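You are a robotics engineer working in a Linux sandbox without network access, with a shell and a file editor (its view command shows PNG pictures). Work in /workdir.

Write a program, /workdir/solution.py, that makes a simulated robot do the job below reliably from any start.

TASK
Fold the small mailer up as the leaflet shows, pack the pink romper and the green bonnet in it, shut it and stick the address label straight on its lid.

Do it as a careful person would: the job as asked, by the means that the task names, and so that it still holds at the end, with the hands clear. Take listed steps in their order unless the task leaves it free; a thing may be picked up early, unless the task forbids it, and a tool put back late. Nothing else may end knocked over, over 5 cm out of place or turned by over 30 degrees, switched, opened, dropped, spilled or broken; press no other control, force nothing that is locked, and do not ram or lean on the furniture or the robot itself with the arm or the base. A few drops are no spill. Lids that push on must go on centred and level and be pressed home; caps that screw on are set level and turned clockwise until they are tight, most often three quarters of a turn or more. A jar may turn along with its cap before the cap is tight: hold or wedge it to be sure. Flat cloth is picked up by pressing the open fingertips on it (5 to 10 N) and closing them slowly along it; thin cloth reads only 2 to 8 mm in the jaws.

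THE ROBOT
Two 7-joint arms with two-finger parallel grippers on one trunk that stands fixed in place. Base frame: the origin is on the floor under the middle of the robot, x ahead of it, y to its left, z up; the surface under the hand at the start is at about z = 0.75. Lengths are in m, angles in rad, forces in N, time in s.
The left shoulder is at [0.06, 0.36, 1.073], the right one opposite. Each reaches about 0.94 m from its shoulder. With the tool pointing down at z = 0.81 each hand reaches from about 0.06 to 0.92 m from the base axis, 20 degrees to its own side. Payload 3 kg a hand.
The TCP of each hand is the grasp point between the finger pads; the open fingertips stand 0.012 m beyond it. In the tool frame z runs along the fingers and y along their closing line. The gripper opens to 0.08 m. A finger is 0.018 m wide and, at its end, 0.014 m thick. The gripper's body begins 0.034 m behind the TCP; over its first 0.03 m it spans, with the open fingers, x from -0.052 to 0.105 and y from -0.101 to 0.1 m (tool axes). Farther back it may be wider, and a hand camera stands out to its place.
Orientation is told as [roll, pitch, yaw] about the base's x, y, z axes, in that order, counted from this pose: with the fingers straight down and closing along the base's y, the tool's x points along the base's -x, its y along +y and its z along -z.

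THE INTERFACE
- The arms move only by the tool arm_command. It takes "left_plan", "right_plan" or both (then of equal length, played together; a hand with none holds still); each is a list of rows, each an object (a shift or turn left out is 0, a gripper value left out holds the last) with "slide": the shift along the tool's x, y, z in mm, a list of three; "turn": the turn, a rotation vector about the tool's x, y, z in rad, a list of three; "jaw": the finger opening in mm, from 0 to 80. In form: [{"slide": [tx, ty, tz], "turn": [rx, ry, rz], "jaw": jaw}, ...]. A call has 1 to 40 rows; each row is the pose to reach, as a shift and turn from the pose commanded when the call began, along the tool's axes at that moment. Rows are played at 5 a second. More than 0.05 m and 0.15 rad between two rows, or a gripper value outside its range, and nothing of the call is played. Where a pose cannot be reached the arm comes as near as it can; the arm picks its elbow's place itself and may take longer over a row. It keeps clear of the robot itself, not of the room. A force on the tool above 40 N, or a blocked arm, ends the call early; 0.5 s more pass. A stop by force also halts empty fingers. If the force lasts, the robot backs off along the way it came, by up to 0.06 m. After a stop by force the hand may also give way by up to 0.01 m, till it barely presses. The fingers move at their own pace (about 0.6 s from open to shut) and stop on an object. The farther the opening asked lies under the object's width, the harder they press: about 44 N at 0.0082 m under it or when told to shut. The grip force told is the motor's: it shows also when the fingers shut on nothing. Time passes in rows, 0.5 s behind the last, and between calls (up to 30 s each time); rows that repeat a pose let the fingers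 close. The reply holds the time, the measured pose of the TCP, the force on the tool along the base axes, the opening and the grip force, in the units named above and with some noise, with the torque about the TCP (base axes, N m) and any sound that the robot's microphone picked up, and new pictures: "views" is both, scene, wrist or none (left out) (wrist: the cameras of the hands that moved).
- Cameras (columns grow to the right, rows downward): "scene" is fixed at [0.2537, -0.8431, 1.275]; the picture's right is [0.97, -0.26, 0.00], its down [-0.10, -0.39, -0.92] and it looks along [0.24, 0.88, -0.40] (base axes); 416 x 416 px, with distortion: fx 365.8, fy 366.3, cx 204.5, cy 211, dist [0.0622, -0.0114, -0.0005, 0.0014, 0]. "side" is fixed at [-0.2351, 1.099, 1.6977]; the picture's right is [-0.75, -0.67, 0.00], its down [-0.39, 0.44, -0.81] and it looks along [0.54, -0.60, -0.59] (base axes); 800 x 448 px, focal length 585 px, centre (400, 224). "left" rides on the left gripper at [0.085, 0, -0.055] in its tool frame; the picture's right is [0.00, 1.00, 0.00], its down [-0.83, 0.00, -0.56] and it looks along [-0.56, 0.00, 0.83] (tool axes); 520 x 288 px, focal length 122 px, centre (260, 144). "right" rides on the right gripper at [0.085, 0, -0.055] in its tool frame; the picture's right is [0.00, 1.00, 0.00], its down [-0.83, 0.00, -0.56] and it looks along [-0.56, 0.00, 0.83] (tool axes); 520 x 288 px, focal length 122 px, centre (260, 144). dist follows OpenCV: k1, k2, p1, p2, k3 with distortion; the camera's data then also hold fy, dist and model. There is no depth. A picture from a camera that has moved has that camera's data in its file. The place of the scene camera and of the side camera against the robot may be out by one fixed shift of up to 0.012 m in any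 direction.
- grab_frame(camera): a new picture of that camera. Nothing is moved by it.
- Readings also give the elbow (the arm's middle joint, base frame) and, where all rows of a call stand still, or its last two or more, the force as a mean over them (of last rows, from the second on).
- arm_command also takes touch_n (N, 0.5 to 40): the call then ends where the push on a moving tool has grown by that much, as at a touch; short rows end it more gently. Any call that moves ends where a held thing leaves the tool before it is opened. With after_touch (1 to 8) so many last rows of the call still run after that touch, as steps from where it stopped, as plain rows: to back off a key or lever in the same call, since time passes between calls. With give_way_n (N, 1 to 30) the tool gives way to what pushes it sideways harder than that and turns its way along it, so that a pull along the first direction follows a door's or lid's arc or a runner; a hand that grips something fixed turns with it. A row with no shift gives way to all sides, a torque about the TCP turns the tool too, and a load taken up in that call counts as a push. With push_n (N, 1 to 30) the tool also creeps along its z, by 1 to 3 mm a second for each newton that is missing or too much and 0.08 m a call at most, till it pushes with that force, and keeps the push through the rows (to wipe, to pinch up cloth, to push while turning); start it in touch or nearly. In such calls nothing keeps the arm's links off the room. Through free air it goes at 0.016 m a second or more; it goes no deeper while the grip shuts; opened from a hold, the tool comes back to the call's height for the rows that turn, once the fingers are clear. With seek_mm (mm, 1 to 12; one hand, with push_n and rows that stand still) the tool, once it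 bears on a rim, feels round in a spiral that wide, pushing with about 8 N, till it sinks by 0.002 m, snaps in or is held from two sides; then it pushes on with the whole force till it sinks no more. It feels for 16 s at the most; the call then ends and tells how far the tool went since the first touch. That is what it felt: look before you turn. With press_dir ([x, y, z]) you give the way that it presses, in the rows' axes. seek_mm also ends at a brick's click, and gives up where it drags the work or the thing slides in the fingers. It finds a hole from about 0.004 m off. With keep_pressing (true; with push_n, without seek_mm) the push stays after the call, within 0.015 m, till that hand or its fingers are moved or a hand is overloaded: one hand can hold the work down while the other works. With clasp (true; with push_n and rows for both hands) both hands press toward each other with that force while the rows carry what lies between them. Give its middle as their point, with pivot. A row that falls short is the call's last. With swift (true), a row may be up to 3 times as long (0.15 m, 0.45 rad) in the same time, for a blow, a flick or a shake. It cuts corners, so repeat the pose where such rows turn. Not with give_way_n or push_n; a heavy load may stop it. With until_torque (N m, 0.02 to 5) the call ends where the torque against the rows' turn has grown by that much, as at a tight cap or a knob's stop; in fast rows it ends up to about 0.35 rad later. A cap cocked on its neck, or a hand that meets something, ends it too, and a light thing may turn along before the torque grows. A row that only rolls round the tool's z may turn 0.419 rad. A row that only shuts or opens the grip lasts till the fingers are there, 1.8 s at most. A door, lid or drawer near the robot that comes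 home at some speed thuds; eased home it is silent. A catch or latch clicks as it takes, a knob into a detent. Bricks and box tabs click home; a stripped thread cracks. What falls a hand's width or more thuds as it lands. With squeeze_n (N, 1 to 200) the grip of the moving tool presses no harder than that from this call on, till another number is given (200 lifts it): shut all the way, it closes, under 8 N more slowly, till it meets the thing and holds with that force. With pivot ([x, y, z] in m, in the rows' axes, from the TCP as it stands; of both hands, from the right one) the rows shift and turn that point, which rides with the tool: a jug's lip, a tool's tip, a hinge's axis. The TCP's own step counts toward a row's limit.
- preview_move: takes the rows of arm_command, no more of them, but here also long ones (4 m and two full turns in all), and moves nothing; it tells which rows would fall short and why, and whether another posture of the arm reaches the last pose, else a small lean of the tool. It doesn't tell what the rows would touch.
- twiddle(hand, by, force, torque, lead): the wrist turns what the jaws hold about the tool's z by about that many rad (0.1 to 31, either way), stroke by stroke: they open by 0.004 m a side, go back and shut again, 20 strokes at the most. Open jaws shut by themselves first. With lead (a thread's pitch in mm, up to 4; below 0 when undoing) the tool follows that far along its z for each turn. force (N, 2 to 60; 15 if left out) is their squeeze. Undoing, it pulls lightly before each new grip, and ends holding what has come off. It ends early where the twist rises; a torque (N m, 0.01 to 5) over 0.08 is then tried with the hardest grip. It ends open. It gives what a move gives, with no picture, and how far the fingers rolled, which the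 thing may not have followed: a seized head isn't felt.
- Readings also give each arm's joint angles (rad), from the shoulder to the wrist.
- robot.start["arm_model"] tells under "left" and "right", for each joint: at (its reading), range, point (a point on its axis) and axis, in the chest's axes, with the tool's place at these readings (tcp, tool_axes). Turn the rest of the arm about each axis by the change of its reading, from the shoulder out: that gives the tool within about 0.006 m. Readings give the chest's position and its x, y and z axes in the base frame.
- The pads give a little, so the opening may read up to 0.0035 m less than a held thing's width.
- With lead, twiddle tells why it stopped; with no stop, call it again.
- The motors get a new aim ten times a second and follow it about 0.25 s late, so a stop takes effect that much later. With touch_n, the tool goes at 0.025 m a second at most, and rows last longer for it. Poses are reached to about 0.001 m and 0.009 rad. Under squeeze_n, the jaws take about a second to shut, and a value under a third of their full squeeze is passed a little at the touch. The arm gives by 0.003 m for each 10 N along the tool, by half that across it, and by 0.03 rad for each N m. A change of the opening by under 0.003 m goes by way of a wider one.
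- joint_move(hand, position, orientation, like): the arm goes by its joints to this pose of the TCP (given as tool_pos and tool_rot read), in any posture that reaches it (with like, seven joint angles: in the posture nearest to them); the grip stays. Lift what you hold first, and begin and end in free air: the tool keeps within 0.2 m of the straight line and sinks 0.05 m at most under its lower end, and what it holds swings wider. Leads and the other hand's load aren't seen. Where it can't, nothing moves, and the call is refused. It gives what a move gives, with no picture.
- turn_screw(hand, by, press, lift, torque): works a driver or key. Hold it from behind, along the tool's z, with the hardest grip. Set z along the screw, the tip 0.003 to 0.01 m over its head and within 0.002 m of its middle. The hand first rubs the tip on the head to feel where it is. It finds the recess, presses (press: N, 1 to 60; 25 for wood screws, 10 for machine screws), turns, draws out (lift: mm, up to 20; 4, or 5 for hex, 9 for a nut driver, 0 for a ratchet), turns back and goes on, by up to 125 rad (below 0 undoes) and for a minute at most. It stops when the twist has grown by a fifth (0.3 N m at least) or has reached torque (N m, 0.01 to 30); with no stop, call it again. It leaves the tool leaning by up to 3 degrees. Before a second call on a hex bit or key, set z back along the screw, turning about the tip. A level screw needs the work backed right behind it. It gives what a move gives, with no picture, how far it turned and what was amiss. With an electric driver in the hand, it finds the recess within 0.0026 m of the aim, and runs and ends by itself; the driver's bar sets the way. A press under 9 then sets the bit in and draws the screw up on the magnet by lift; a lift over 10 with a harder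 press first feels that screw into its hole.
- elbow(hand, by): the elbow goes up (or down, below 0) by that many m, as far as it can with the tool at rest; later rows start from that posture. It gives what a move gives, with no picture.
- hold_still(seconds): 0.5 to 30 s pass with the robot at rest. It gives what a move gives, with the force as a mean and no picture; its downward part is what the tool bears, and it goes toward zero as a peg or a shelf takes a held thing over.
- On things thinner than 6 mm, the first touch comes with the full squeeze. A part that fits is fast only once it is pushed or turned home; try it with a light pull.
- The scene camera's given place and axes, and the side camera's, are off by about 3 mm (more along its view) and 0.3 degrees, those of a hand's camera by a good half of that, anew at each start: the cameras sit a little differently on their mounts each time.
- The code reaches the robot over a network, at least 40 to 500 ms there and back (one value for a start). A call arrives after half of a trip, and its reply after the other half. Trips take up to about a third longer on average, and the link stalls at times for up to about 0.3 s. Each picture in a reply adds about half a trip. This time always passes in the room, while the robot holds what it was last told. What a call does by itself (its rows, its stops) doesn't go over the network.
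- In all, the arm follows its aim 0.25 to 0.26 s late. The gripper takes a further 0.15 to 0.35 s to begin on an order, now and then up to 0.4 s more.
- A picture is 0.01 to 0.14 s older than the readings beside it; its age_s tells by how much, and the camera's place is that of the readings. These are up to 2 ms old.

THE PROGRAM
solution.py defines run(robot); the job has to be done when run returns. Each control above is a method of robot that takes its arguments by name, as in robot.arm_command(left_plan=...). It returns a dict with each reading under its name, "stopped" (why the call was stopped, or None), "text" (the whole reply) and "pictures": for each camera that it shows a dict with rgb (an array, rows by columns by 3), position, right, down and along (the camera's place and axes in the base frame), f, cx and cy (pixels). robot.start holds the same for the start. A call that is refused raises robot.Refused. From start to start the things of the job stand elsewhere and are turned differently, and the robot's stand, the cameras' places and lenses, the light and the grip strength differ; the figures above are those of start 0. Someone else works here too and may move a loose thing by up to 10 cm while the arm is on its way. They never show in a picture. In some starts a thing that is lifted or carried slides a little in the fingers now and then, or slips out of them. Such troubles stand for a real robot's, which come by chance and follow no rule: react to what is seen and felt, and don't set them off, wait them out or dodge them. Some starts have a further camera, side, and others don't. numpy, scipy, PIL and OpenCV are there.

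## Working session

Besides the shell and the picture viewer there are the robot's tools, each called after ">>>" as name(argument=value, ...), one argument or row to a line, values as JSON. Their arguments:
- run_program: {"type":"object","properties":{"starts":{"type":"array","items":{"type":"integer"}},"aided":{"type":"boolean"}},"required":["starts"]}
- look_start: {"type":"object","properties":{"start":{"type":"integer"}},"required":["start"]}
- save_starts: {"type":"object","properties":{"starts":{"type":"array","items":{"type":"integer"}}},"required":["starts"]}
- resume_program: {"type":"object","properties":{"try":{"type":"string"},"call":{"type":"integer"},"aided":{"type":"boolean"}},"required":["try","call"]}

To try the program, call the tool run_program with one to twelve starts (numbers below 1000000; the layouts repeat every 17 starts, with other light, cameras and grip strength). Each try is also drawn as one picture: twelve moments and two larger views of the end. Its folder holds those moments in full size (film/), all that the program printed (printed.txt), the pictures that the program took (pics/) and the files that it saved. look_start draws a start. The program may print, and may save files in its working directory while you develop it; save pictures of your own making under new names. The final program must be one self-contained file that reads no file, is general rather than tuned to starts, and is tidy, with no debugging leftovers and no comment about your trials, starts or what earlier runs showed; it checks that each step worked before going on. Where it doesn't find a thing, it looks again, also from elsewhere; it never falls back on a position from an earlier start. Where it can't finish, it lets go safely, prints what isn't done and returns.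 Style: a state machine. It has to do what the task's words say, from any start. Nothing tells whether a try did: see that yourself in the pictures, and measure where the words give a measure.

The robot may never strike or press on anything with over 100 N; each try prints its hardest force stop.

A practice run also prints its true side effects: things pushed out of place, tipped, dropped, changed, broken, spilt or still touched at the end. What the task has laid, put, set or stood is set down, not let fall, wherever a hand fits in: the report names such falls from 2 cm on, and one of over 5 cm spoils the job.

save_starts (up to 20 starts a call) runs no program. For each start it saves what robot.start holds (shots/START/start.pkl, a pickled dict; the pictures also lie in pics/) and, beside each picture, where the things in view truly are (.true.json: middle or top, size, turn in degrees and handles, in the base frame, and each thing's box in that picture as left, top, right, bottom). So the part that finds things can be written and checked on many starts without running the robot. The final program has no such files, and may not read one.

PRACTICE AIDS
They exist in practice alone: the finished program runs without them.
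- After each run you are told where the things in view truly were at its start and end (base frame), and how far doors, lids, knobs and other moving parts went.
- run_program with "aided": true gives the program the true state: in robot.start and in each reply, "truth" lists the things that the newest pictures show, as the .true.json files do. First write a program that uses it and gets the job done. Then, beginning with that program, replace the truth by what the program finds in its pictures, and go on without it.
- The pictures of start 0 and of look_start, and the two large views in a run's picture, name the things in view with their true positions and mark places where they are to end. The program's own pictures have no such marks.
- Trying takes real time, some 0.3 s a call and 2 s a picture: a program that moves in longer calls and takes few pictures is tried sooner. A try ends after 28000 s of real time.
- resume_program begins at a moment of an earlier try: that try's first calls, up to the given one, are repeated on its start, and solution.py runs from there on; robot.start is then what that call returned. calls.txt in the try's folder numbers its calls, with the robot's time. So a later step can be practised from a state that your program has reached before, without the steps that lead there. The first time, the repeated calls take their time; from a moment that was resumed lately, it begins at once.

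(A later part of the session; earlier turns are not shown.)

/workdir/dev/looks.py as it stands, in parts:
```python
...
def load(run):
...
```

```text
truly, parts that move: small mailer right lid wing turns from 90 (shut) to 0 (open) degrees: 0 at the start, -1.4 to 158.7 on the way, 94.4 at the end; small mailer right back ear turns from 90 (shut) to 0 (open) degrees: 0 at the start, -1.2 to 139.4 on the way, 89.4 at the end; small mailer right outer wall turns from 90 (shut) to 0 (open) degrees: -0 at the start, -0 to 90.4 on the way, 89.6 at the end; small mailer right wall top turns from 90 (shut) to 0 (open) degrees: -0 at the start, -0 to 92.7 on the way, 86.1 at the end; small mailer right inner wall turns from 90 (shut) to 0 (open) degrees: -0 at the start, -0 to 110.7 on the way, 93.3 at the end; small mailer lid turns from 90 (shut) to 0 (open) degrees: -0 at the start, -2 to 95.5 on the way, 91.2 at the end; small mailer back wall turns from 90 (shut) to 0 (open) degrees: -0 at the start, -0 to 132.9 on the way, 91.2 at the end; small mailer tuck flap turns from 90 (shut) to 0 (open) degrees: -0 at the start, -0.6 to 114.2 on the way, 88.4 at the end
The mailer is packed, shut and labelled.

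start 151: the program ran to its end; ended at 992 s after 427 calls; force stops 0; side effects: none; picture: runs/087_start151/film.png
truly, at the start (base frame, m): small mailer middle [0.597, -0.05, 0.751], turned -90.0 degrees; pink romper middle [0.623, 0.268, 0.758], turned 0.0 degrees; small mailer inside top [0.601, -0.05, 0.753], turned -90.0 degrees; green bonnet middle [0.571, 0.374, 0.759], turned 162.0 degrees; address label middle [0.584, -0.423, 0.825], turned -94.0 degrees; small mailer left inner wall middle [0.597, 0.157, 0.751], turned to -0.0 degrees (shut 90.0, open 0.0); small mailer left wall top middle [0.597, 0.122, 0.751], turned to -0.0 degrees (shut 90.0, open 0.0); small mailer left front ear middle [0.518, 0.071, 0.751], turned to -0.0 degrees (shut 90.0, open 0.0); small mailer right front ear middle [0.518, -0.171, 0.751], turned to -0.0 degrees (shut 90.0, open 0.0); small mailer left outer wall middle [0.597, 0.086, 0.751], turned to -0.0 degrees (shut 90.0, open 0.0); small mailer right wall top middle [0.597, -0.222, 0.751], turned to -0.0 degrees (shut 90.0, open 0.0); small mailer right outer wall middle [0.597, -0.186, 0.751], turned to -0.0 degrees (shut 90.0, open 0.0); small mailer right inner wall middle [0.597, -0.257, 0.751], turned to -0.0 degrees (shut 90.0, open 0.0); small mailer front wall middle [0.516, -0.05, 0.751], turned to 0.0 degrees (shut 90.0, open 0.0); small mailer left back ear middle [0.676, 0.071, 0.751], turned to 0.0 degrees (shut 90.0, open 0.0); small mailer right back ear middle [0.676, -0.171, 0.751], turned to 0.0 degrees (shut 90.0, open 0.0)
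truly, at the end (base frame, m): small mailer middle [0.553, -0.021, 0.751], turned -87.0 degrees; pink romper middle [0.549, -0.025, 0.76]; small mailer inside top [0.557, -0.021, 0.753], turned -87.0 degrees; green bonnet middle [0.551, -0.028, 0.778]; address label middle [0.551, -0.018, 0.816], turned -87.0 degrees; small mailer right wall top middle [0.558, -0.121, 0.817], turned to 88.2 degrees (shut 90.0, open 0.0); small mailer left wall top middle [0.549, 0.079, 0.817], turned to 90.0 degrees (shut 90.0, open 0.0); small mailer right lid wing middle [0.56, -0.113, 0.791], turned to 89.1 degrees (shut 90.0, open 0.0); small mailer left lid wing middle [0.551, 0.071, 0.791], turned to 89.1 degrees (shut 90.0, open 0.0); small mailer right outer wall middle [0.558, -0.125, 0.784], turned to 89.6 degrees (shut 90.0, open 0.0); small mailer left outer wall middle [0.549, 0.082, 0.784], turned to 89.6 degrees (shut 90.0, open 0.0); small mailer right front ear middle [0.53, -0.122, 0.783], turned to 89.4 degrees (shut 90.0, open 0.0); small mailer right inner wall middle [0.558, -0.117, 0.785], turned to 91.1 degrees (shut 90.0, open 0.0); small mailer left inner wall middle [0.549, 0.075, 0.785], turned to 89.4 degrees (shut 90.0, open 0.0); small mailer left front ear middle [0.521, 0.078, 0.783], turned to 89.4 degrees (shut 90.0, open 0.0); small mailer right back ear middle [0.585, -0.12, 0.782], turned to 89.4 degrees (shut 90.0, open 0.0)
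truly, parts that move: small mailer left inner wall turns from 90 (shut) to 0 (open) degrees: -0 at the start, -0 to 109.2 on the way, 89.4 at the end; small mailer left wall top turns from 90 (shut) to 0 (open) degrees: -0 at the start, -0.8 to 99.1 on the way, 90 at the end; small mailer left front ear turns from 90 (shut) to 0 (open) degrees: -0 at the start, -3 to 148.1 on the way, 89.4 at the end; small mailer right front ear turns from 90 (shut) to 0 (open) degrees: -0 at the start, -4.3 to 137.1 on the way, 89.4 at the end; small mailer left outer wall turns from 90 (shut) to 0 (open) degrees: -0 at the start, -0 to 90.4 on the way, 89.6 at the end; small mailer right wall top turns from 90 (shut) to 0 (open) degrees: -0 at the start, -0 to 94.7 on the way, 88.2 at the end; small mailer right outer wall turns from 90 (shut) to 0 (open) degrees: -0 at the start, -0 to 90.4 on the way, 89.6 at the end; small mailer right inner wall turns from 90 (shut) to 0 (open) degrees: -0 at the start, -0 to 111.5 on the way, 91.1 at the end
The mailer is packed, shut and labelled.

start 152: the program ran to its end; ended at 947 s after 426 calls; force stops 0; side effects: none; picture: runs/087_start152/film.png
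truly, at the start (base frame, m): small mailer middle [0.588, -0.05, 0.751], turned -88.0 degrees; pink romper middle [0.581, 0.285, 0.758], turned -17.0 degrees; small mailer inside top [0.592, -0.05, 0.753], turned -88.0 degrees; green bonnet middle [0.622, 0.39, 0.759], turned 175.0 degrees; address label middle [0.568, -0.405, 0.825], turned -98.0 degrees; small mailer right inner wall middle [0.594, -0.257, 0.751], turned to -0.0 degrees (shut 90.0, open 0.0); small mailer right wall top middle [0.593, -0.222, 0.751], turned to -0.0 degrees (shut 90.0, open 0.0); small mailer right outer wall middle [0.592, -0.186, 0.751], turned to -0.0 degrees (shut 90.0, open 0.0); label feeder middle [0.611, -0.41, 0.787], turned -98.0 degrees; small mailer right front ear middle [0.512, -0.173, 0.751], turned to -0.0 degrees (shut 90.0, open 0.0); small mailer right back ear middle [0.671, -0.169, 0.751], turned to 0.0 degrees (shut 90.0, open 0.0); small mailer left inner wall middle [0.582, 0.157, 0.751], turned to -0.0 degrees (shut 90.0, open 0.0); small mailer front wall middle [0.508, -0.052, 0.751], turned to 0.0 degrees (shut 90.0, open 0.0); small mailer left wall top middle [0.583, 0.122, 0.751], turned to -0.0 degrees (shut 90.0, open 0.0); small mailer left front ear middle [0.505, 0.069, 0.751], turned to -0.0 degrees (shut 90.0, open 0.0); small mailer right lid wing middle [0.751, -0.161, 0.751], turned to 0.0 degrees (shut 90.0, open 0.0)
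truly, at the end (base frame, m): small mailer middle [0.548, -0.009, 0.751], turned -87.0 degrees; pink romper middle [0.554, -0.012, 0.76]; green bonnet middle [0.559, -0.014, 0.775]; address label middle [0.547, -0.006, 0.816], turned -87.0 degrees; small mailer left wall top middle [0.543, 0.091, 0.816], turned to 90.8 degrees (shut 90.0, open 0.0); small mailer right wall top middle [0.554, -0.109, 0.817], turned to 85.5 degrees (shut 90.0, open 0.0); small mailer left lid wing middle [0.545, 0.083, 0.791], turned to 89.1 degrees (shut 90.0, open 0.0); small mailer left outer wall middle [0.543, 0.094, 0.784], turned to 89.6 degrees (shut 90.0, open 0.0); small mailer right lid wing middle [0.555, -0.101, 0.791], turned to 90.1 degrees (shut 90.0, open 0.0); small mailer right outer wall middle [0.554, -0.113, 0.784], turned to 89.6 degrees (shut 90.0, open 0.0); small mailer left inner wall middle [0.543, 0.087, 0.785], turned to 88.6 degrees (shut 90.0, open 0.0); small mailer left front ear middle [0.515, 0.089, 0.783], turned to 89.4 degrees (shut 90.0, open 0.0); small mailer right inner wall middle [0.554, -0.105, 0.785], turned to 93.9 degrees (shut 90.0, open 0.0); small mailer left back ear middle [0.57, 0.092, 0.782], turned to 89.4 degrees (shut 90.0, open 0.0); small mailer right back ear middle [0.581, -0.108, 0.782], turned to 89.4 degrees (shut 90.0, open 0.0); small mailer lid middle [0.549, -0.009, 0.815], turned to 91.3 degrees (shut 90.0, open 0.0)
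truly, parts that move: small mailer right inner wall turns from 90 (shut) to 0 (open) degrees: -0 at the start, -0 to 110 on the way, 93.9 at the end; small mailer right wall top turns from 90 (shut) to 0 (open) degrees: -0 at the start, -0 to 94.5 on the way, 85.5 at the end; small mailer right outer wall turns from 90 (shut) to 0 (open) degrees: -0 at the start, -0 to 90.4 on the way, 89.6 at the end; small mailer right front ear turns from 90 (shut) to 0 (open) degrees: -0 at the start, -4.9 to 137.1 on the way, 89.4 at the end; small mailer right back ear turns from 90 (shut) to 0 (open) degrees: 0 at the start, -1.2 to 138.3 on the way, 89.4 at the end; small mailer left inner wall turns from 90 (shut) to 0 (open) degrees: -0 at the start, -0 to 109.4 on the way, 88.6 at the end; small mailer front wall turns from 90 (shut) to 0 (open) degrees: 0 at the start, 0 to 137.2 on the way, 89.2 at the end; small mailer left wall top turns from 90 (shut) to 0 (open) degrees: -0 at the start, -0.8 to 98.8 on the way, 90.8 at the end
The mailer is packed, shut and labelled.

start 153: the program ran to its end; ended at 958 s after 433 calls; force stops 0; side effects: none; picture: runs/087_start153/film.png
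truly, at the start (base frame, m): small mailer middle [0.341, 0.1, 0.751], turned -88.0 degrees; pink romper middle [0.355, 0.414, 0.758], turned -3.0 degrees; small mailer inside top [0.345, 0.101, 0.753], turned -88.0 degrees; green bonnet middle [0.319, 0.537, 0.759], turned 48.0 degrees; address label middle [0.291, -0.298, 0.825], turned -80.0 degrees; small mailer back wall middle [0.422, 0.103, 0.751], turned to -0.0 degrees (shut 90.0, open 0.0); small mailer right back ear middle [0.424, -0.018, 0.751], turned to 0.0 degrees (shut 90.0, open 0.0); bagged navy top middle [0.617, 0.527, 0.782], turned -88.0 degrees; small mailer right outer wall middle [0.346, -0.036, 0.751], turned to -0.0 degrees (shut 90.0, open 0.0); small mailer lid middle [0.501, 0.106, 0.751], turned to -0.0 degrees (shut 90.0, open 0.0); small mailer right lid wing middle [0.505, -0.01, 0.751], turned to 0.0 degrees (shut 90.0, open 0.0); small mailer right wall top middle [0.347, -0.071, 0.751], turned to -0.0 degrees (shut 90.0, open 0.0); small mailer front wall middle [0.26, 0.098, 0.751], turned to 0.0 degrees (shut 90.0, open 0.0); small mailer right front ear middle [0.266, -0.023, 0.751], turned to -0.0 degrees (shut 90.0, open 0.0); small mailer right inner wall middle [0.348, -0.106, 0.751], turned to -0.0 degrees (shut 90.0, open 0.0); small mailer left back ear middle [0.416, 0.224, 0.751], turned to 0.0 degrees (shut 90.0, open 0.0)
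truly, at the end (base frame, m): small mailer middle [0.552, 0.062, 0.751], turned -88.0 degrees; pink romper middle [0.551, 0.057, 0.76]; small mailer inside top [0.556, 0.062, 0.753], turned -88.0 degrees; green bonnet middle [0.561, 0.056, 0.774]; address label middle [0.551, 0.063, 0.816], turned -88.0 degrees; small mailer left wall top middle [0.549, 0.162, 0.817], turned to 84.9 degrees (shut 90.0, open 0.0); small mailer right wall top middle [0.555, -0.038, 0.817], turned to 84.5 degrees (shut 90.0, open 0.0); small mailer left lid wing middle [0.551, 0.154, 0.791], turned to 89.1 degrees (shut 90.0, open 0.0); small mailer right lid wing middle [0.557, -0.03, 0.791], turned to 89.1 degrees (shut 90.0, open 0.0); small mailer left outer wall middle [0.549, 0.166, 0.784], turned to 89.6 degrees (shut 90.0, open 0.0); small mailer right outer wall middle [0.555, -0.041, 0.784], turned to 89.6 degrees (shut 90.0, open 0.0); small mailer left inner wall middle [0.549, 0.158, 0.785], turned to 94.5 degrees (shut 90.0, open 0.0); small mailer right inner wall middle [0.555, -0.034, 0.786], turned to 94.8 degrees (shut 90.0, open 0.0); small mailer right front ear middle [0.527, -0.039, 0.783], turned to 89.4 degrees (shut 90.0, open 0.0); small mailer left front ear middle [0.521, 0.161, 0.783], turned to 89.4 degrees (shut 90.0, open 0.0); small mailer left back ear middle [0.576, 0.163, 0.782], turned to 89.4 degrees (shut 90.0, open 0.0)
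truly, parts that move: small mailer back wall turns from 90 (shut) to 0 (open) degrees: -0 at the start, -0 to 91.2 on the way, 91.1 at the end; small mailer right back ear turns from 90 (shut) to 0 (open) degrees: 0 at the start, -1.2 to 139.8 on the way, 89.4 at the end; small mailer right outer wall turns from 90 (shut) to 0 (open) degrees: -0 at the start, -0 to 90.4 on the way, 89.6 at the end; small mailer lid turns from 90 (shut) to 0 (open) degrees: -0 at the start, -1.9 to 94.2 on the way, 91.3 at the end; small mailer right lid wing turns from 90 (shut) to 0 (open) degrees: 0 at the start, -0.9 to 149 on the way, 89.1 at the end; small mailer right wall top turns from 90 (shut) to 0 (open) degrees: -0 at the start, -0 to 95.6 on the way, 84.5 at the end; small mailer front wall turns from 90 (shut) to 0 (open) degrees: 0 at the start, 0 to 137.6 on the way, 89.2 at the end; small mailer right front ear turns from 90 (shut) to 0 (open) degrees: -0 at the start, -3.5 to 135.5 on the way, 89.4 at the end
The mailer is packed, shut and labelled.

start 154: the program ran to its end; ended at 941 s after 428 calls; force stops 0; side effects: none; picture: runs/087_start154/film.png
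truly, at the start (base frame, m): small mailer middle [0.597, -0.05, 0.751], turned -90.0 degrees; pink romper middle [0.627, 0.27, 0.758], turned -7.0 degrees; small mailer inside top [0.601, -0.05, 0.753], turned -90.0 degrees; green bonnet middle [0.606, 0.399, 0.759], turned 82.0 degrees; address label middle [0.585, -0.407, 0.825], turned -111.0 degrees; small mailer right front ear middle [0.518, -0.171, 0.751], turned to -0.0 degrees (shut 90.0, open 0.0); small mailer right outer wall middle [0.597, -0.186, 0.751], turned to -0.0 degrees (shut 90.0, open 0.0); small mailer right wall top middle [0.597, -0.222, 0.751], turned to -0.0 degrees (shut 90.0, open 0.0); small mailer right inner wall middle [0.597, -0.257, 0.751], turned to -0.0 degrees (shut 90.0, open 0.0); small mailer right back ear middle [0.676, -0.171, 0.751], turned to 0.0 degrees (shut 90.0, open 0.0); small mailer front wall middle [0.516, -0.05, 0.751], turned to 0.0 degrees (shut 90.0, open 0.0); small mailer left inner wall middle [0.597, 0.157, 0.751], turned to -0.0 degrees (shut 90.0, open 0.0); small mailer left wall top middle [0.597, 0.122, 0.751], turned to -0.0 degrees (shut 90.0, open 0.0); small mailer back wall middle [0.678, -0.05, 0.751], turned to -0.0 degrees (shut 90.0, open 0.0); small mailer right lid wing middle [0.757, -0.166, 0.751], turned to 0.0 degrees (shut 90.0, open 0.0); small mailer left outer wall middle [0.597, 0.086, 0.751], turned to -0.0 degrees (shut 90.0, open 0.0)
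truly, at the end (base frame, m): small mailer middle [0.552, -0.025, 0.751], turned -87.0 degrees; pink romper middle [0.555, -0.024, 0.76]; small mailer inside top [0.556, -0.024, 0.753], turned -87.0 degrees; green bonnet middle [0.544, -0.001, 0.774]; address label middle [0.549, -0.021, 0.816], turned -87.0 degrees; small mailer left wall top middle [0.546, 0.075, 0.816], turned to 90.7 degrees (shut 90.0, open 0.0); small mailer right wall top middle [0.557, -0.125, 0.817], turned to 85.7 degrees (shut 90.0, open 0.0); small mailer left lid wing middle [0.549, 0.068, 0.791], turned to 89.1 degrees (shut 90.0, open 0.0); small mailer left outer wall middle [0.546, 0.079, 0.784], turned to 89.6 degrees (shut 90.0, open 0.0); small mailer left inner wall middle [0.547, 0.072, 0.785], turned to 88.7 degrees (shut 90.0, open 0.0); small mailer left front ear middle [0.519, 0.074, 0.783], turned to 89.4 degrees (shut 90.0, open 0.0); small mailer right lid wing middle [0.558, -0.115, 0.791], turned to 92.9 degrees (shut 90.0, open 0.0); small mailer right outer wall middle [0.557, -0.128, 0.784], turned to 89.6 degrees (shut 90.0, open 0.0); small mailer right inner wall middle [0.557, -0.121, 0.785], turned to 93.7 degrees (shut 90.0, open 0.0); small mailer right front ear middle [0.529, -0.126, 0.783], turned to 89.4 degrees (shut 90.0, open 0.0); small mailer left back ear middle [0.573, 0.077, 0.782], turned to 89.4 degrees (shut 90.0, open 0.0)
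truly, parts that move: small mailer right front ear turns from 90 (shut) to 0 (open) degrees: -0 at the start, -4.8 to 137.9 on the way, 89.4 at the end; small mailer right outer wall turns from 90 (shut) to 0 (open) degrees: -0 at the start, -0 to 90.4 on the way, 89.6 at the end; small mailer right wall top turns from 90 (shut) to 0 (open) degrees: -0 at the start, -0 to 93.1 on the way, 85.7 at the end; small mailer right inner wall turns from 90 (shut) to 0 (open) degrees: -0 at the start, -0 to 109.8 on the way, 93.7 at the end; small mailer right back ear turns from 90 (shut) to 0 (open) degrees: 0 at the start, -1.2 to 139.2 on the way, 89.4 at the end; small mailer front wall turns from 90 (shut) to 0 (open) degrees: 0 at the start, 0 to 137.1 on the way, 89.2 at the end; small mailer left inner wall turns from 90 (shut) to 0 (open) degrees: -0 at the start, -0 to 109.2 on the way, 88.7 at the end; small mailer left wall top turns from 90 (shut) to 0 (open) degrees: -0 at the start, -0.8 to 99 on the way, 90.7 at the end
The mailer is packed, shut and labelled.

start 155: the program ran to its end; ended at 941 s after 443 calls; force stops 0; side effects: none; picture: runs/087_start155/film.png
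truly, at the start (base frame, m): small mailer middle [0.414, 0.099, 0.751], turned -93.0 degrees; pink romper middle [0.357, 0.588, 0.758], turned -171.0 degrees; small mailer inside top [0.417, 0.099, 0.753], turned -93.0 degrees; green bonnet middle [0.404, 0.462, 0.759], turned -26.0 degrees; address label middle [0.356, -0.254, 0.825], turned -96.0 degrees; small mailer right lid wing middle [0.567, -0.024, 0.751], turned to 0.0 degrees (shut 90.0, open 0.0); small mailer lid middle [0.574, 0.091, 0.751], turned to -0.0 degrees (shut 90.0, open 0.0); small mailer tuck flap middle [0.649, 0.087, 0.751], turned to -0.0 degrees (shut 90.0, open 0.0); small mailer right back ear middle [0.487, -0.026, 0.751], turned to 0.0 degrees (shut 90.0, open 0.0); small mailer back wall middle [0.495, 0.095, 0.751], turned to -0.0 degrees (shut 90.0, open 0.0); small mailer right outer wall middle [0.407, -0.037, 0.751], turned to -0.0 degrees (shut 90.0, open 0.0); small mailer left lid wing middle [0.579, 0.207, 0.751], turned to 0.0 degrees (shut 90.0, open 0.0); small mailer right wall top middle [0.405, -0.073, 0.751], turned to -0.0 degrees (shut 90.0, open 0.0); small mailer right inner wall middle [0.403, -0.107, 0.751], turned to -0.0 degrees (shut 90.0, open 0.0); bagged navy top middle [0.667, 0.527, 0.782], turned -88.0 degrees; small mailer left back ear middle [0.499, 0.216, 0.751], turned to 0.0 degrees (shut 90.0, open 0.0)
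truly, at the end (base frame, m): small mailer middle [0.553, 0.054, 0.751], turned -88.0 degrees; pink romper middle [0.565, 0.04, 0.76]; small mailer inside top [0.557, 0.054, 0.753], turned -88.0 degrees; green bonnet middle [0.551, 0.058, 0.772]; address label middle [0.556, 0.055, 0.816], turned -88.0 degrees; small mailer right wall top middle [0.557, -0.046, 0.817], turned to 86.3 degrees (shut 90.0, open 0.0); small mailer left wall top middle [0.549, 0.154, 0.817], turned to 86.6 degrees (shut 90.0, open 0.0); small mailer left lid wing middle [0.551, 0.147, 0.791], turned to 89.1 degrees (shut 90.0, open 0.0); small mailer right lid wing middle [0.559, -0.037, 0.791], turned to 91.1 degrees (shut 90.0, open 0.0); small mailer right outer wall middle [0.557, -0.049, 0.784], turned to 89.6 degrees (shut 90.0, open 0.0); small mailer left outer wall middle [0.549, 0.158, 0.784], turned to 89.6 degrees (shut 90.0, open 0.0); small mailer right inner wall middle [0.557, -0.042, 0.785], turned to 93.1 degrees (shut 90.0, open 0.0); small mailer left inner wall middle [0.549, 0.15, 0.785], turned to 92.8 degrees (shut 90.0, open 0.0); small mailer right front ear middle [0.529, -0.047, 0.783], turned to 89.4 degrees (shut 90.0, open 0.0); small mailer left front ear middle [0.521, 0.153, 0.783], turned to 89.4 degrees (shut 90.0, open 0.0); small mailer left back ear middle [0.576, 0.155, 0.782], turned to 89.4 degrees (shut 90.0, open 0.0)
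truly, parts that move: small mailer right lid wing turns from 90 (shut) to 0 (open) degrees: 0 at the start, -1.5 to 157.5 on the way, 91.1 at the end; small mailer lid turns from 90 (shut) to 0 (open) degrees: -0 at the start, -0.2 to 93.8 on the way, 91.3 at the end; small mailer tuck flap turns from 90 (shut) to 0 (open) degrees: -0 at the start, -0.6 to 114.9 on the way, 88.3 at the end; small mailer right back ear turns from 90 (shut) to 0 (open) degrees: 0 at the start, -1.1 to 136.9 on the way, 89.4 at the end; small mailer back wall turns from 90 (shut) to 0 (open) degrees: -0 at the start, -0 to 91.2 on the way, 91.2 at the end; small mailer right outer wall turns from 90 (shut) to 0 (open) degrees: -0 at the start, -0 to 90.4 on the way, 89.6 at the end; small mailer left lid wing turns from 90 (shut) to 0 (open) degrees: 0 at the start, 0 to 141.4 on the way, 89.1 at the end; small mailer right wall top turns from 90 (shut) to 0 (open) degrees: -0 at the start, -0 to 94.9 on the way, 86.3 at the end
The mailer is packed, shut and labelled.

start 156: the program ran to its end; ended at 908 s after 439 calls; force stops 0; side effects: none; picture: runs/087_start156/film.png
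truly, at the start (base frame, m): small mailer middle [0.397, -0.1, 0.751], turned -90.0 degrees; pink romper middle [0.43, 0.205, 0.758], turned 0.0 degrees; small mailer inside top [0.401, -0.1, 0.753], turned -90.0 degrees; green bonnet middle [0.431, 0.336, 0.759], turned -73.0 degrees; address label middle [0.355, -0.489, 0.825], turned -83.0 degrees; small mailer right back ear middle [0.476, -0.221, 0.751], turned to 0.0 degrees (shut 90.0, open 0.0); small mailer right wall top middle [0.397, -0.272, 0.751], turned to -0.0 degrees (shut 90.0, open 0.0); small mailer right outer wall middle [0.397, -0.236, 0.751], turned to -0.0 degrees (shut 90.0, open 0.0); small mailer right lid wing middle [0.557, -0.216, 0.751], turned to 0.0 degrees (shut 90.0, open 0.0); small mailer right inner wall middle [0.397, -0.307, 0.751], turned to -0.0 degrees (shut 90.0, open 0.0); small mailer left lid wing middle [0.557, 0.016, 0.751], turned to 0.0 degrees (shut 90.0, open 0.0); bagged navy top middle [0.667, 0.327, 0.782], turned -88.0 degrees; small mailer back wall middle [0.478, -0.1, 0.751], turned to -0.0 degrees (shut 90.0, open 0.0); small mailer left back ear middle [0.476, 0.021, 0.751], turned to 0.0 degrees (shut 90.0, open 0.0); small mailer right front ear middle [0.317, -0.221, 0.751], turned to -0.0 degrees (shut 90.0, open 0.0); small mailer lid middle [0.557, -0.1, 0.751], turned to -0.0 degrees (shut 90.0, open 0.0)
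truly, at the end (base frame, m): small mailer middle [0.552, -0.033, 0.751], turned -87.0 degrees; pink romper middle [0.561, -0.033, 0.76]; small mailer inside top [0.556, -0.032, 0.753], turned -87.0 degrees; green bonnet middle [0.533, -0.038, 0.768]; address label middle [0.55, -0.029, 0.816], turned -88.0 degrees; small mailer right wall top middle [0.557, -0.133, 0.817], turned to 85.6 degrees (shut 90.0, open 0.0); small mailer left wall top middle [0.548, 0.067, 0.817], turned to 88.9 degrees (shut 90.0, open 0.0); small mailer right outer wall middle [0.557, -0.136, 0.784], turned to 89.6 degrees (shut 90.0, open 0.0); small mailer right lid wing middle [0.558, -0.123, 0.791], turned to 94.7 degrees (shut 90.0, open 0.0); small mailer left lid wing middle [0.55, 0.06, 0.791], turned to 89.1 degrees (shut 90.0, open 0.0); small mailer left outer wall middle [0.548, 0.071, 0.784], turned to 89.6 degrees (shut 90.0, open 0.0); small mailer right front ear middle [0.529, -0.134, 0.783], turned to 89.4 degrees (shut 90.0, open 0.0); small mailer right inner wall middle [0.557, -0.129, 0.785], turned to 93.8 degrees (shut 90.0, open 0.0); small mailer left inner wall middle [0.548, 0.064, 0.785], turned to 90.5 degrees (shut 90.0, open 0.0); small mailer left front ear middle [0.52, 0.066, 0.783], turned to 89.4 degrees (shut 90.0, open 0.0); small mailer left back ear middle [0.575, 0.069, 0.782], turned to 89.4 degrees (shut 90.0, open 0.0)
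truly, parts that move: small mailer right back ear turns from 90 (shut) to 0 (open) degrees: 0 at the start, -1.1 to 135.8 on the way, 89.4 at the end; small mailer right wall top turns from 90 (shut) to 0 (open) degrees: -0 at the start, -0 to 92.2 on the way, 85.6 at the end; small mailer right outer wall turns from 90 (shut) to 0 (open) degrees: -0 at the start, -0 to 90.4 on the way, 89.6 at the end; small mailer right lid wing turns from 90 (shut) to 0 (open) degrees: 0 at the start, -1.4 to 160 on the way, 94.7 at the end; small mailer right inner wall turns from 90 (shut) to 0 (open) degrees: -0 at the start, -0 to 110.7 on the way, 93.8 at the end; small mailer left lid wing turns from 90 (shut) to 0 (open) degrees: 0 at the start, 0 to 142.6 on the way, 89.1 at the end; small mailer back wall turns from 90 (shut) to 0 (open) degrees: -0 at the start, -0 to 137 on the way, 91.2 at the end; small mailer left back ear turns from 90 (shut) to 0 (open) degrees: 0 at the start, -3.5 to 139.8 on the way, 89.4 at the end
The mailer is packed, shut and labelled.

start 157: the program ran to its end; ended at 917 s after 432 calls; force stops 0; side effects: none; picture: runs/087_start157/film.png
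truly, at the start (base frame, m): small mailer middle [0.397, -0.05, 0.751], turned -90.0 degrees; pink romper middle [0.397, 0.292, 0.758], turned 22.0 degrees; small mailer inside top [0.401, -0.05, 0.753], turned -90.0 degrees; green bonnet middle [0.345, 0.398, 0.759], turned -179.0 degrees; address label middle [0.356, -0.429, 0.825], turned -76.0 degrees; bagged navy top middle [0.667, 0.377, 0.782], turned -88.0 degrees; bagged checked shirt middle [0.722, 0.391, 0.763], turned -89.0 degrees; small mailer right lid wing middle [0.557, -0.166, 0.751], turned to 0.0 degrees (shut 90.0, open 0.0); small mailer right back ear middle [0.476, -0.171, 0.751], turned to 0.0 degrees (shut 90.0, open 0.0); small mailer right wall top middle [0.397, -0.222, 0.751], turned to -0.0 degrees (shut 90.0, open 0.0); front flap middle [0.92, 0.383, 1.045], turned to 0.0 degrees (shut 0.0, open 90.0); small mailer right outer wall middle [0.397, -0.186, 0.751], turned to -0.0 degrees (shut 90.0, open 0.0); small mailer right inner wall middle [0.397, -0.257, 0.751], turned to -0.0 degrees (shut 90.0, open 0.0); front flap middle [0.922, 0.387, 0.961], turned to 0.0 degrees (shut 0.0, open 90.0); small mailer lid middle [0.557, -0.05, 0.751], turned to -0.0 degrees (shut 90.0, open 0.0); small mailer back wall middle [0.478, -0.05, 0.751], turned to -0.0 degrees (shut 90.0, open 0.0)
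truly, at the end (base frame, m): small mailer middle [0.553, -0.027, 0.751], turned -89.0 degrees; pink romper middle [0.561, -0.023, 0.76]; small mailer inside top [0.557, -0.027, 0.753], turned -89.0 degrees; green bonnet middle [0.533, -0.033, 0.768]; address label middle [0.552, -0.023, 0.816], turned -89.0 degrees; small mailer left wall top middle [0.551, 0.074, 0.817], turned to 86.5 degrees (shut 90.0, open 0.0); small mailer right wall top middle [0.556, -0.127, 0.817], turned to 88.5 degrees (shut 90.0, open 0.0); small mailer left lid wing middle [0.553, 0.066, 0.791], turned to 89.1 degrees (shut 90.0, open 0.0); small mailer right lid wing middle [0.558, -0.119, 0.791], turned to 89.3 degrees (shut 90.0, open 0.0); small mailer left outer wall middle [0.551, 0.077, 0.784], turned to 89.6 degrees (shut 90.0, open 0.0); small mailer right outer wall middle [0.556, -0.13, 0.784], turned to 89.6 degrees (shut 90.0, open 0.0); small mailer right front ear middle [0.528, -0.127, 0.783], turned to 89.4 degrees (shut 90.0, open 0.0); small mailer left inner wall middle [0.551, 0.07, 0.785], turned to 92.9 degrees (shut 90.0, open 0.0); small mailer right inner wall middle [0.556, -0.123, 0.785], turned to 90.8 degrees (shut 90.0, open 0.0); small mailer left front ear middle [0.523, 0.073, 0.783], turned to 89.4 degrees (shut 90.0, open 0.0); small mailer left back ear middle [0.578, 0.074, 0.782], turned to 89.4 degrees (shut 90.0, open 0.0)
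truly, parts that move: small mailer right lid wing turns from 90 (shut) to 0 (open) degrees: 0 at the start, -1.1 to 150.8 on the way, 89.3 at the end; small mailer right back ear turns from 90 (shut) to 0 (open) degrees: 0 at the start, -1.1 to 129.1 on the way, 89.4 at the end; small mailer right wall top turns from 90 (shut) to 0 (open) degrees: -0 at the start, -0 to 93.5 on the way, 88.5 at the end; front flap turns from 0 (shut) to 90 (open) degrees: 0 at the start, 0 to 0 on the way, 0 at the end; small mailer right outer wall turns from 90 (shut) to 0 (open) degrees: -0 at the start, -0 to 90.4 on the way, 89.6 at the end; small mailer right inner wall turns from 90 (shut) to 0 (open) degrees: -0 at the start, -0 to 111.6 on the way, 90.8 at the end; front flap turns from 0 (shut) to 90 (open) degrees: 0 at the start, 0 to 0 on the way, 0 at the end; small mailer lid turns from 90 (shut) to 0 (open) degrees: -0 at the start, -2.3 to 94.1 on the way, 91.3 at the end
The mailer is packed, shut and labelled.

start 158: the program ran to its end; ended at 906 s after 423 calls; force stops 0; side effects: none; picture: runs/087_start158/film.png
truly, at the start (base frame, m): small mailer middle [0.547, -0.1, 0.751], turned -90.0 degrees; pink romper middle [0.591, 0.241, 0.758], turned 6.0 degrees; small mailer inside top [0.551, -0.1, 0.753], turned -90.0 degrees; green bonnet middle [0.513, 0.367, 0.759], turned -85.0 degrees; address label middle [0.547, -0.46, 0.825], turned -90.0 degrees; small mailer left inner wall middle [0.547, 0.107, 0.751], turned to -0.0 degrees (shut 90.0, open 0.0); small mailer left wall top middle [0.547, 0.072, 0.751], turned to -0.0 degrees (shut 90.0, open 0.0); small mailer right outer wall middle [0.547, -0.236, 0.751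], turned to -0.0 degrees (shut 90.0, open 0.0); small mailer right front ear middle [0.467, -0.221, 0.751], turned to -0.0 degrees (shut 90.0, open 0.0); small mailer right wall top middle [0.547, -0.272, 0.751], turned to -0.0 degrees (shut 90.0, open 0.0); small mailer left outer wall middle [0.547, 0.036, 0.751], turned to -0.0 degrees (shut 90.0, open 0.0); small mailer right inner wall middle [0.547, -0.307, 0.751], turned to -0.0 degrees (shut 90.0, open 0.0); small mailer front wall middle [0.466, -0.1, 0.751], turned to 0.0 degrees (shut 90.0, open 0.0); small mailer right back ear middle [0.626, -0.221, 0.751], turned to 0.0 degrees (shut 90.0, open 0.0); small mailer left front ear middle [0.468, 0.021, 0.751], turned to -0.0 degrees (shut 90.0, open 0.0); small mailer left back ear middle [0.626, 0.021, 0.751], turned to 0.0 degrees (shut 90.0, open 0.0)
truly, at the end (base frame, m): small mailer middle [0.551, -0.027, 0.751], turned -86.0 degrees; pink romper middle [0.551, -0.03, 0.76]; small mailer inside top [0.555, -0.027, 0.753], turned -86.0 degrees; green bonnet middle [0.546, -0.035, 0.777]; address label middle [0.55, -0.025, 0.816], turned -85.0 degrees; small mailer right wall top middle [0.559, -0.127, 0.817], turned to 85.0 degrees (shut 90.0, open 0.0); small mailer left wall top middle [0.544, 0.072, 0.817], turned to 86.3 degrees (shut 90.0, open 0.0); small mailer right lid wing middle [0.56, -0.119, 0.791], turned to 89.1 degrees (shut 90.0, open 0.0); small mailer left lid wing middle [0.547, 0.065, 0.791], turned to 89.1 degrees (shut 90.0, open 0.0); small mailer right outer wall middle [0.559, -0.131, 0.784], turned to 89.6 degrees (shut 90.0, open 0.0); small mailer left outer wall middle [0.544, 0.076, 0.784], turned to 89.6 degrees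 (shut 90.0, open 0.0); small mailer right inner wall middle [0.558, -0.124, 0.785], turned to 94.4 degrees (shut 90.0, open 0.0); small mailer right front ear middle [0.531, -0.129, 0.783], turned to 89.4 degrees (shut 90.0, open 0.0); small mailer left inner wall middle [0.545, 0.069, 0.785], turned to 93.1 degrees (shut 90.0, open 0.0); small mailer left front ear middle [0.517, 0.07, 0.783], turned to 89.4 degrees (shut 90.0, open 0.0); small mailer left back ear middle [0.571, 0.074, 0.782], turned to 89.4 degrees (shut 90.0, open 0.0)
truly, parts that move: small mailer left inner wall turns from 90 (shut) to 0 (open) degrees: -0 at the start, -0 to 111.9 on the way, 93.1 at the end; small mailer left wall top turns from 90 (shut) to 0 (open) degrees: -0 at the start, -0.8 to 99 on the way, 86.3 at the end; small mailer right outer wall turns from 90 (shut) to 0 (open) degrees: -0 at the start, -0 to 90.4 on the way, 89.6 at the end; small mailer right front ear turns from 90 (shut) to 0 (open) degrees: -0 at the start, -3.8 to 143.5 on the way, 89.4 at the end; small mailer right wall top turns from 90 (shut) to 0 (open) degrees: -0 at the start, -0 to 90.4 on the way, 85 at the end; small mailer left outer wall turns from 90 (shut) to 0 (open) degrees: -0 at the start, -0 to 90.4 on the way, 89.6 at the end; small mailer right inner wall turns from 90 (shut) to 0 (open) degrees: -0 at the start, -0 to 111.1 on the way, 94.4 at the end; small mailer front wall turns from 90 (shut) to 0 (open) degrees: 0 at the start, 0 to 136.5 on the way, 89.2 at the end
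The mailer is packed, shut and labelled.

start 159: the program ran to its end; ended at 895 s after 431 calls; force stops 0; side effects: none; picture: runs/087_start159/film.png
truly, at the start (base frame, m): small mailer middle [0.597, -0.05, 0.751], turned -90.0 degrees; pink romper middle [0.614, 0.282, 0.758], turned 1.0 degrees; small mailer inside top [0.601, -0.05, 0.753], turned -90.0 degrees; green bonnet middle [0.558, 0.395, 0.759], turned -156.0 degrees; address label middle [0.546, -0.403, 0.825], turned -114.0 degrees; small mailer right front ear middle [0.518, -0.171, 0.751], turned to -0.0 degrees (shut 90.0, open 0.0); small mailer right outer wall middle [0.597, -0.186, 0.751], turned to -0.0 degrees (shut 90.0, open 0.0); small mailer right wall top middle [0.597, -0.222, 0.751], turned to -0.0 degrees (shut 90.0, open 0.0); small mailer right inner wall middle [0.597, -0.257, 0.751], turned to -0.0 degrees (shut 90.0, open 0.0); small mailer left inner wall middle [0.597, 0.157, 0.751], turned to -0.0 degrees (shut 90.0, open 0.0); small mailer front wall middle [0.516, -0.05, 0.751], turned to 0.0 degrees (shut 90.0, open 0.0); small mailer left wall top middle [0.597, 0.122, 0.751], turned to -0.0 degrees (shut 90.0, open 0.0); small mailer right back ear middle [0.676, -0.171, 0.751], turned to 0.0 degrees (shut 90.0, open 0.0); small mailer left front ear middle [0.518, 0.071, 0.751], turned to -0.0 degrees (shut 90.0, open 0.0); small mailer left outer wall middle [0.597, 0.086, 0.751], turned to -0.0 degrees (shut 90.0, open 0.0); label feeder middle [0.585, -0.42, 0.787], turned -114.0 degrees
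truly, at the end (base frame, m): small mailer middle [0.554, -0.028, 0.751], turned -86.0 degrees; pink romper middle [0.547, -0.032, 0.76]; small mailer inside top [0.558, -0.027, 0.753], turned -86.0 degrees; green bonnet middle [0.566, -0.033, 0.772]; address label middle [0.55, -0.024, 0.816], turned -85.0 degrees; small mailer left wall top middle [0.546, 0.072, 0.817], turned to 88.1 degrees (shut 90.0, open 0.0); small mailer right wall top middle [0.561, -0.128, 0.817], turned to 85.1 degrees (shut 90.0, open 0.0); small mailer left lid wing middle [0.549, 0.065, 0.791], turned to 89.1 degrees (shut 90.0, open 0.0); small mailer left outer wall middle [0.546, 0.076, 0.784], turned to 89.6 degrees (shut 90.0, open 0.0); small mailer right lid wing middle [0.563, -0.118, 0.791], turned to 93.0 degrees (shut 90.0, open 0.0); small mailer right outer wall middle [0.562, -0.131, 0.784], turned to 89.6 degrees (shut 90.0, open 0.0); small mailer left inner wall middle [0.546, 0.069, 0.785], turned to 91.3 degrees (shut 90.0, open 0.0); small mailer right inner wall middle [0.561, -0.124, 0.785], turned to 94.2 degrees (shut 90.0, open 0.0); small mailer right front ear middle [0.534, -0.13, 0.783], turned to 89.4 degrees (shut 90.0, open 0.0); small mailer left front ear middle [0.519, 0.07, 0.783], turned to 89.4 degrees (shut 90.0, open 0.0); small mailer left back ear middle [0.573, 0.074, 0.782], turned to 89.4 degrees (shut 90.0, open 0.0)
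truly, parts that move: small mailer right front ear turns from 90 (shut) to 0 (open) degrees: -0 at the start, -5.2 to 134.8 on the way, 89.4 at the end; small mailer right outer wall turns from 90 (shut) to 0 (open) degrees: -0 at the start, -0 to 90.4 on the way, 89.6 at the end; small mailer right wall top turns from 90 (shut) to 0 (open) degrees: -0 at the start, -0 to 96.7 on the way, 85.1 at the end; small mailer right inner wall turns from 90 (shut) to 0 (open) degrees: -0 at the start, -0 to 110.5 on the way, 94.2 at the end; small mailer left inner wall turns from 90 (shut) to 0 (open) degrees: -0 at the start, -0 to 110.5 on the way, 91.3 at the end; small mailer front wall turns from 90 (shut) to 0 (open) degrees: 0 at the start, 0 to 137.4 on the way, 89.2 at the end; small mailer left wall top turns from 90 (shut) to 0 (open) degrees: -0 at the start, -0.8 to 98.4 on the way, 88.1 at the end; small mailer right back ear turns from 90 (shut) to 0 (open) degrees: 0 at the start, -1.1 to 141.2 on the way, 89.4 at the end
The mailer is packed, shut and labelled.
```

```bash
cd /workdir && cmp solution.py /tmp/final_087.py && echo same && ls runs/087_start148 runs/087_start148/film && for s in $(seq 148 159); do echo -n "$s: "; cat runs/087_start$s/printed.txt | tr '\n' ' '; echo; done; python3 -c "
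from PIL import Image
import glob
print(Image.open('runs/087_start148/film.png').size)
for f in sorted(glob.glob('runs/087_start148/film/*')): print(f, Image.open(f).size if f.endswith(('png','jpg')) else '')"
```

```text
same
runs/087_start148:
calls.txt
film
film.png
pics
printed.txt
solution.py

runs/087_start148/film:
00_0s.png
01_36s.png
02_86s.png
03_124s.png
04_190s.png
05_324s.png
06_417s.png
07_545s.png
08_617s.png
09_750s.png
10_816s.png
11_909s.png
148: The mailer is packed, shut and labelled. 
149: The mailer is packed, shut and labelled. 
150: The mailer is packed, shut and labelled. 
151: The mailer is packed, shut and labelled. 
152: The mailer is packed, shut and labelled. 
153: The mailer is packed, shut and labelled. 
154: The mailer is packed, shut and labelled. 
155: The mailer is packed, shut and labelled. 
156: The mailer is packed, shut and labelled. 
157: The mailer is packed, shut and labelled. 
158: The mailer is packed, shut and labelled. 
159: The mailer is packed, shut and labelled. 
(1280, 1000)
runs/087_start148/film/00_0s.png (640, 400)
runs/087_start148/film/01_36s.png (640, 400)
runs/087_start148/film/02_86s.png (640, 400)
runs/087_start148/film/03_124s.png (640, 400)
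runs/087_start148/film/04_190s.png (640, 400)
runs/087_start148/film/05_324s.png (640, 400)
runs/087_start148/film/06_417s.png (640, 400)
runs/087_start148/film/07_545s.png (640, 400)
runs/087_start148/film/08_617s.png (640, 400)
runs/087_start148/film/09_750s.png (640, 400)
runs/087_start148/film/10_816s.png (640, 400)
runs/087_start148/film/11_909s.png (640, 400)
```

View /workdir/runs/087_start150/film.png

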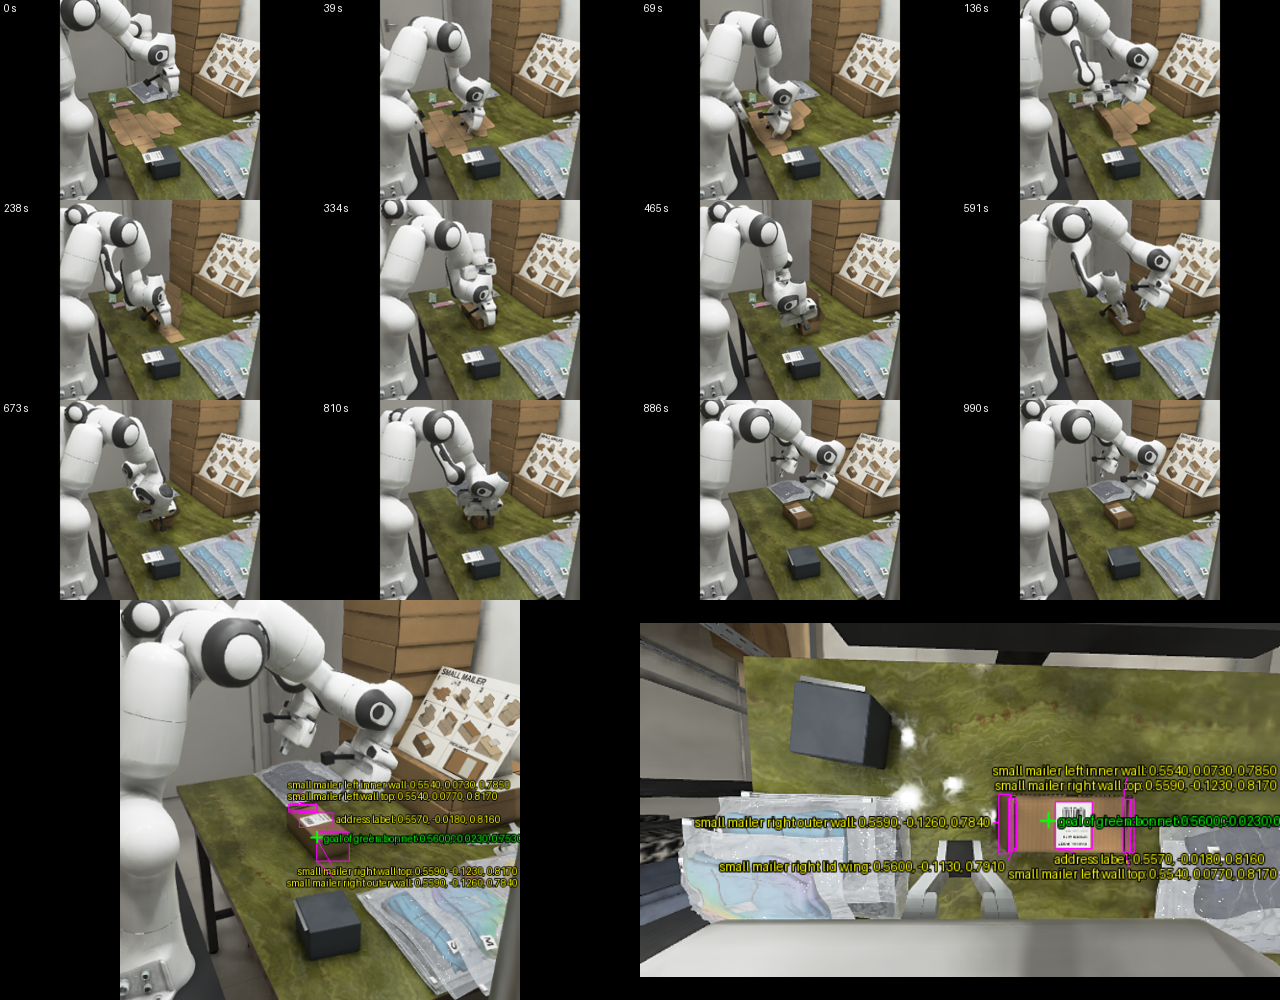

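```bash
cd /workdir && ls runs/087_start150/pics | tail -8 && python3 - <<'E'
from PIL import Image, ImageDraw
import glob, json, numpy as np
ends={148:(.554,-.026),149:(.554,-.028),150:(.556,-.023),151:(.553,-.021),152:(.548,-.009),153:(.552,.062),154:(.552,-.025),155:(.553,.054),156:(.552,-.033),157:(.553,-.027),158:(.551,-.027),159:(.554,-.028)}
M=Image.new('RGB',(4*400,3*420))
for k,(s,(x,y)) in enumerate(ends.items()):
    for j,(cam,w,h) in enumerate((('left',170,90),('scene',100,52))):
        f=sorted(glob.glob('runs/087_start%d/pics/*_%s.png'%(s,cam)))[-1]
        im=Image.open(f).convert('RGB')
        try: c=json.load(open(f[:-4]+'.json'))
        except Exception: c=json.load(open('start0/pics/000_%s.json'%cam))
        d=np.array([x,y,.795])-c['position']; z=d@c['along']
        u,v=c['cx']+c['f']*(d@c['right'])/z, c['cy']+c['f']*(d@c['down'])/z
        if cam=='scene': w,h=130,68
        M.paste(im.crop((int(u-w/2),int(v-h/2),int(u+w/2),int(v+h/2))).resize((396,208),Image.LANCZOS),(k%4*400,k//4*420+j*208))
    ImageDraw.Draw(M).text((k%4*400+4,k//4*420+4),str(s),fill='yellow')
M.save('v/end087.png')
E
```

```text
472_left.json
472_left.png
473_right.json
473_right.png
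474_scene.json
474_scene.png
475_left.json
475_left.png
```

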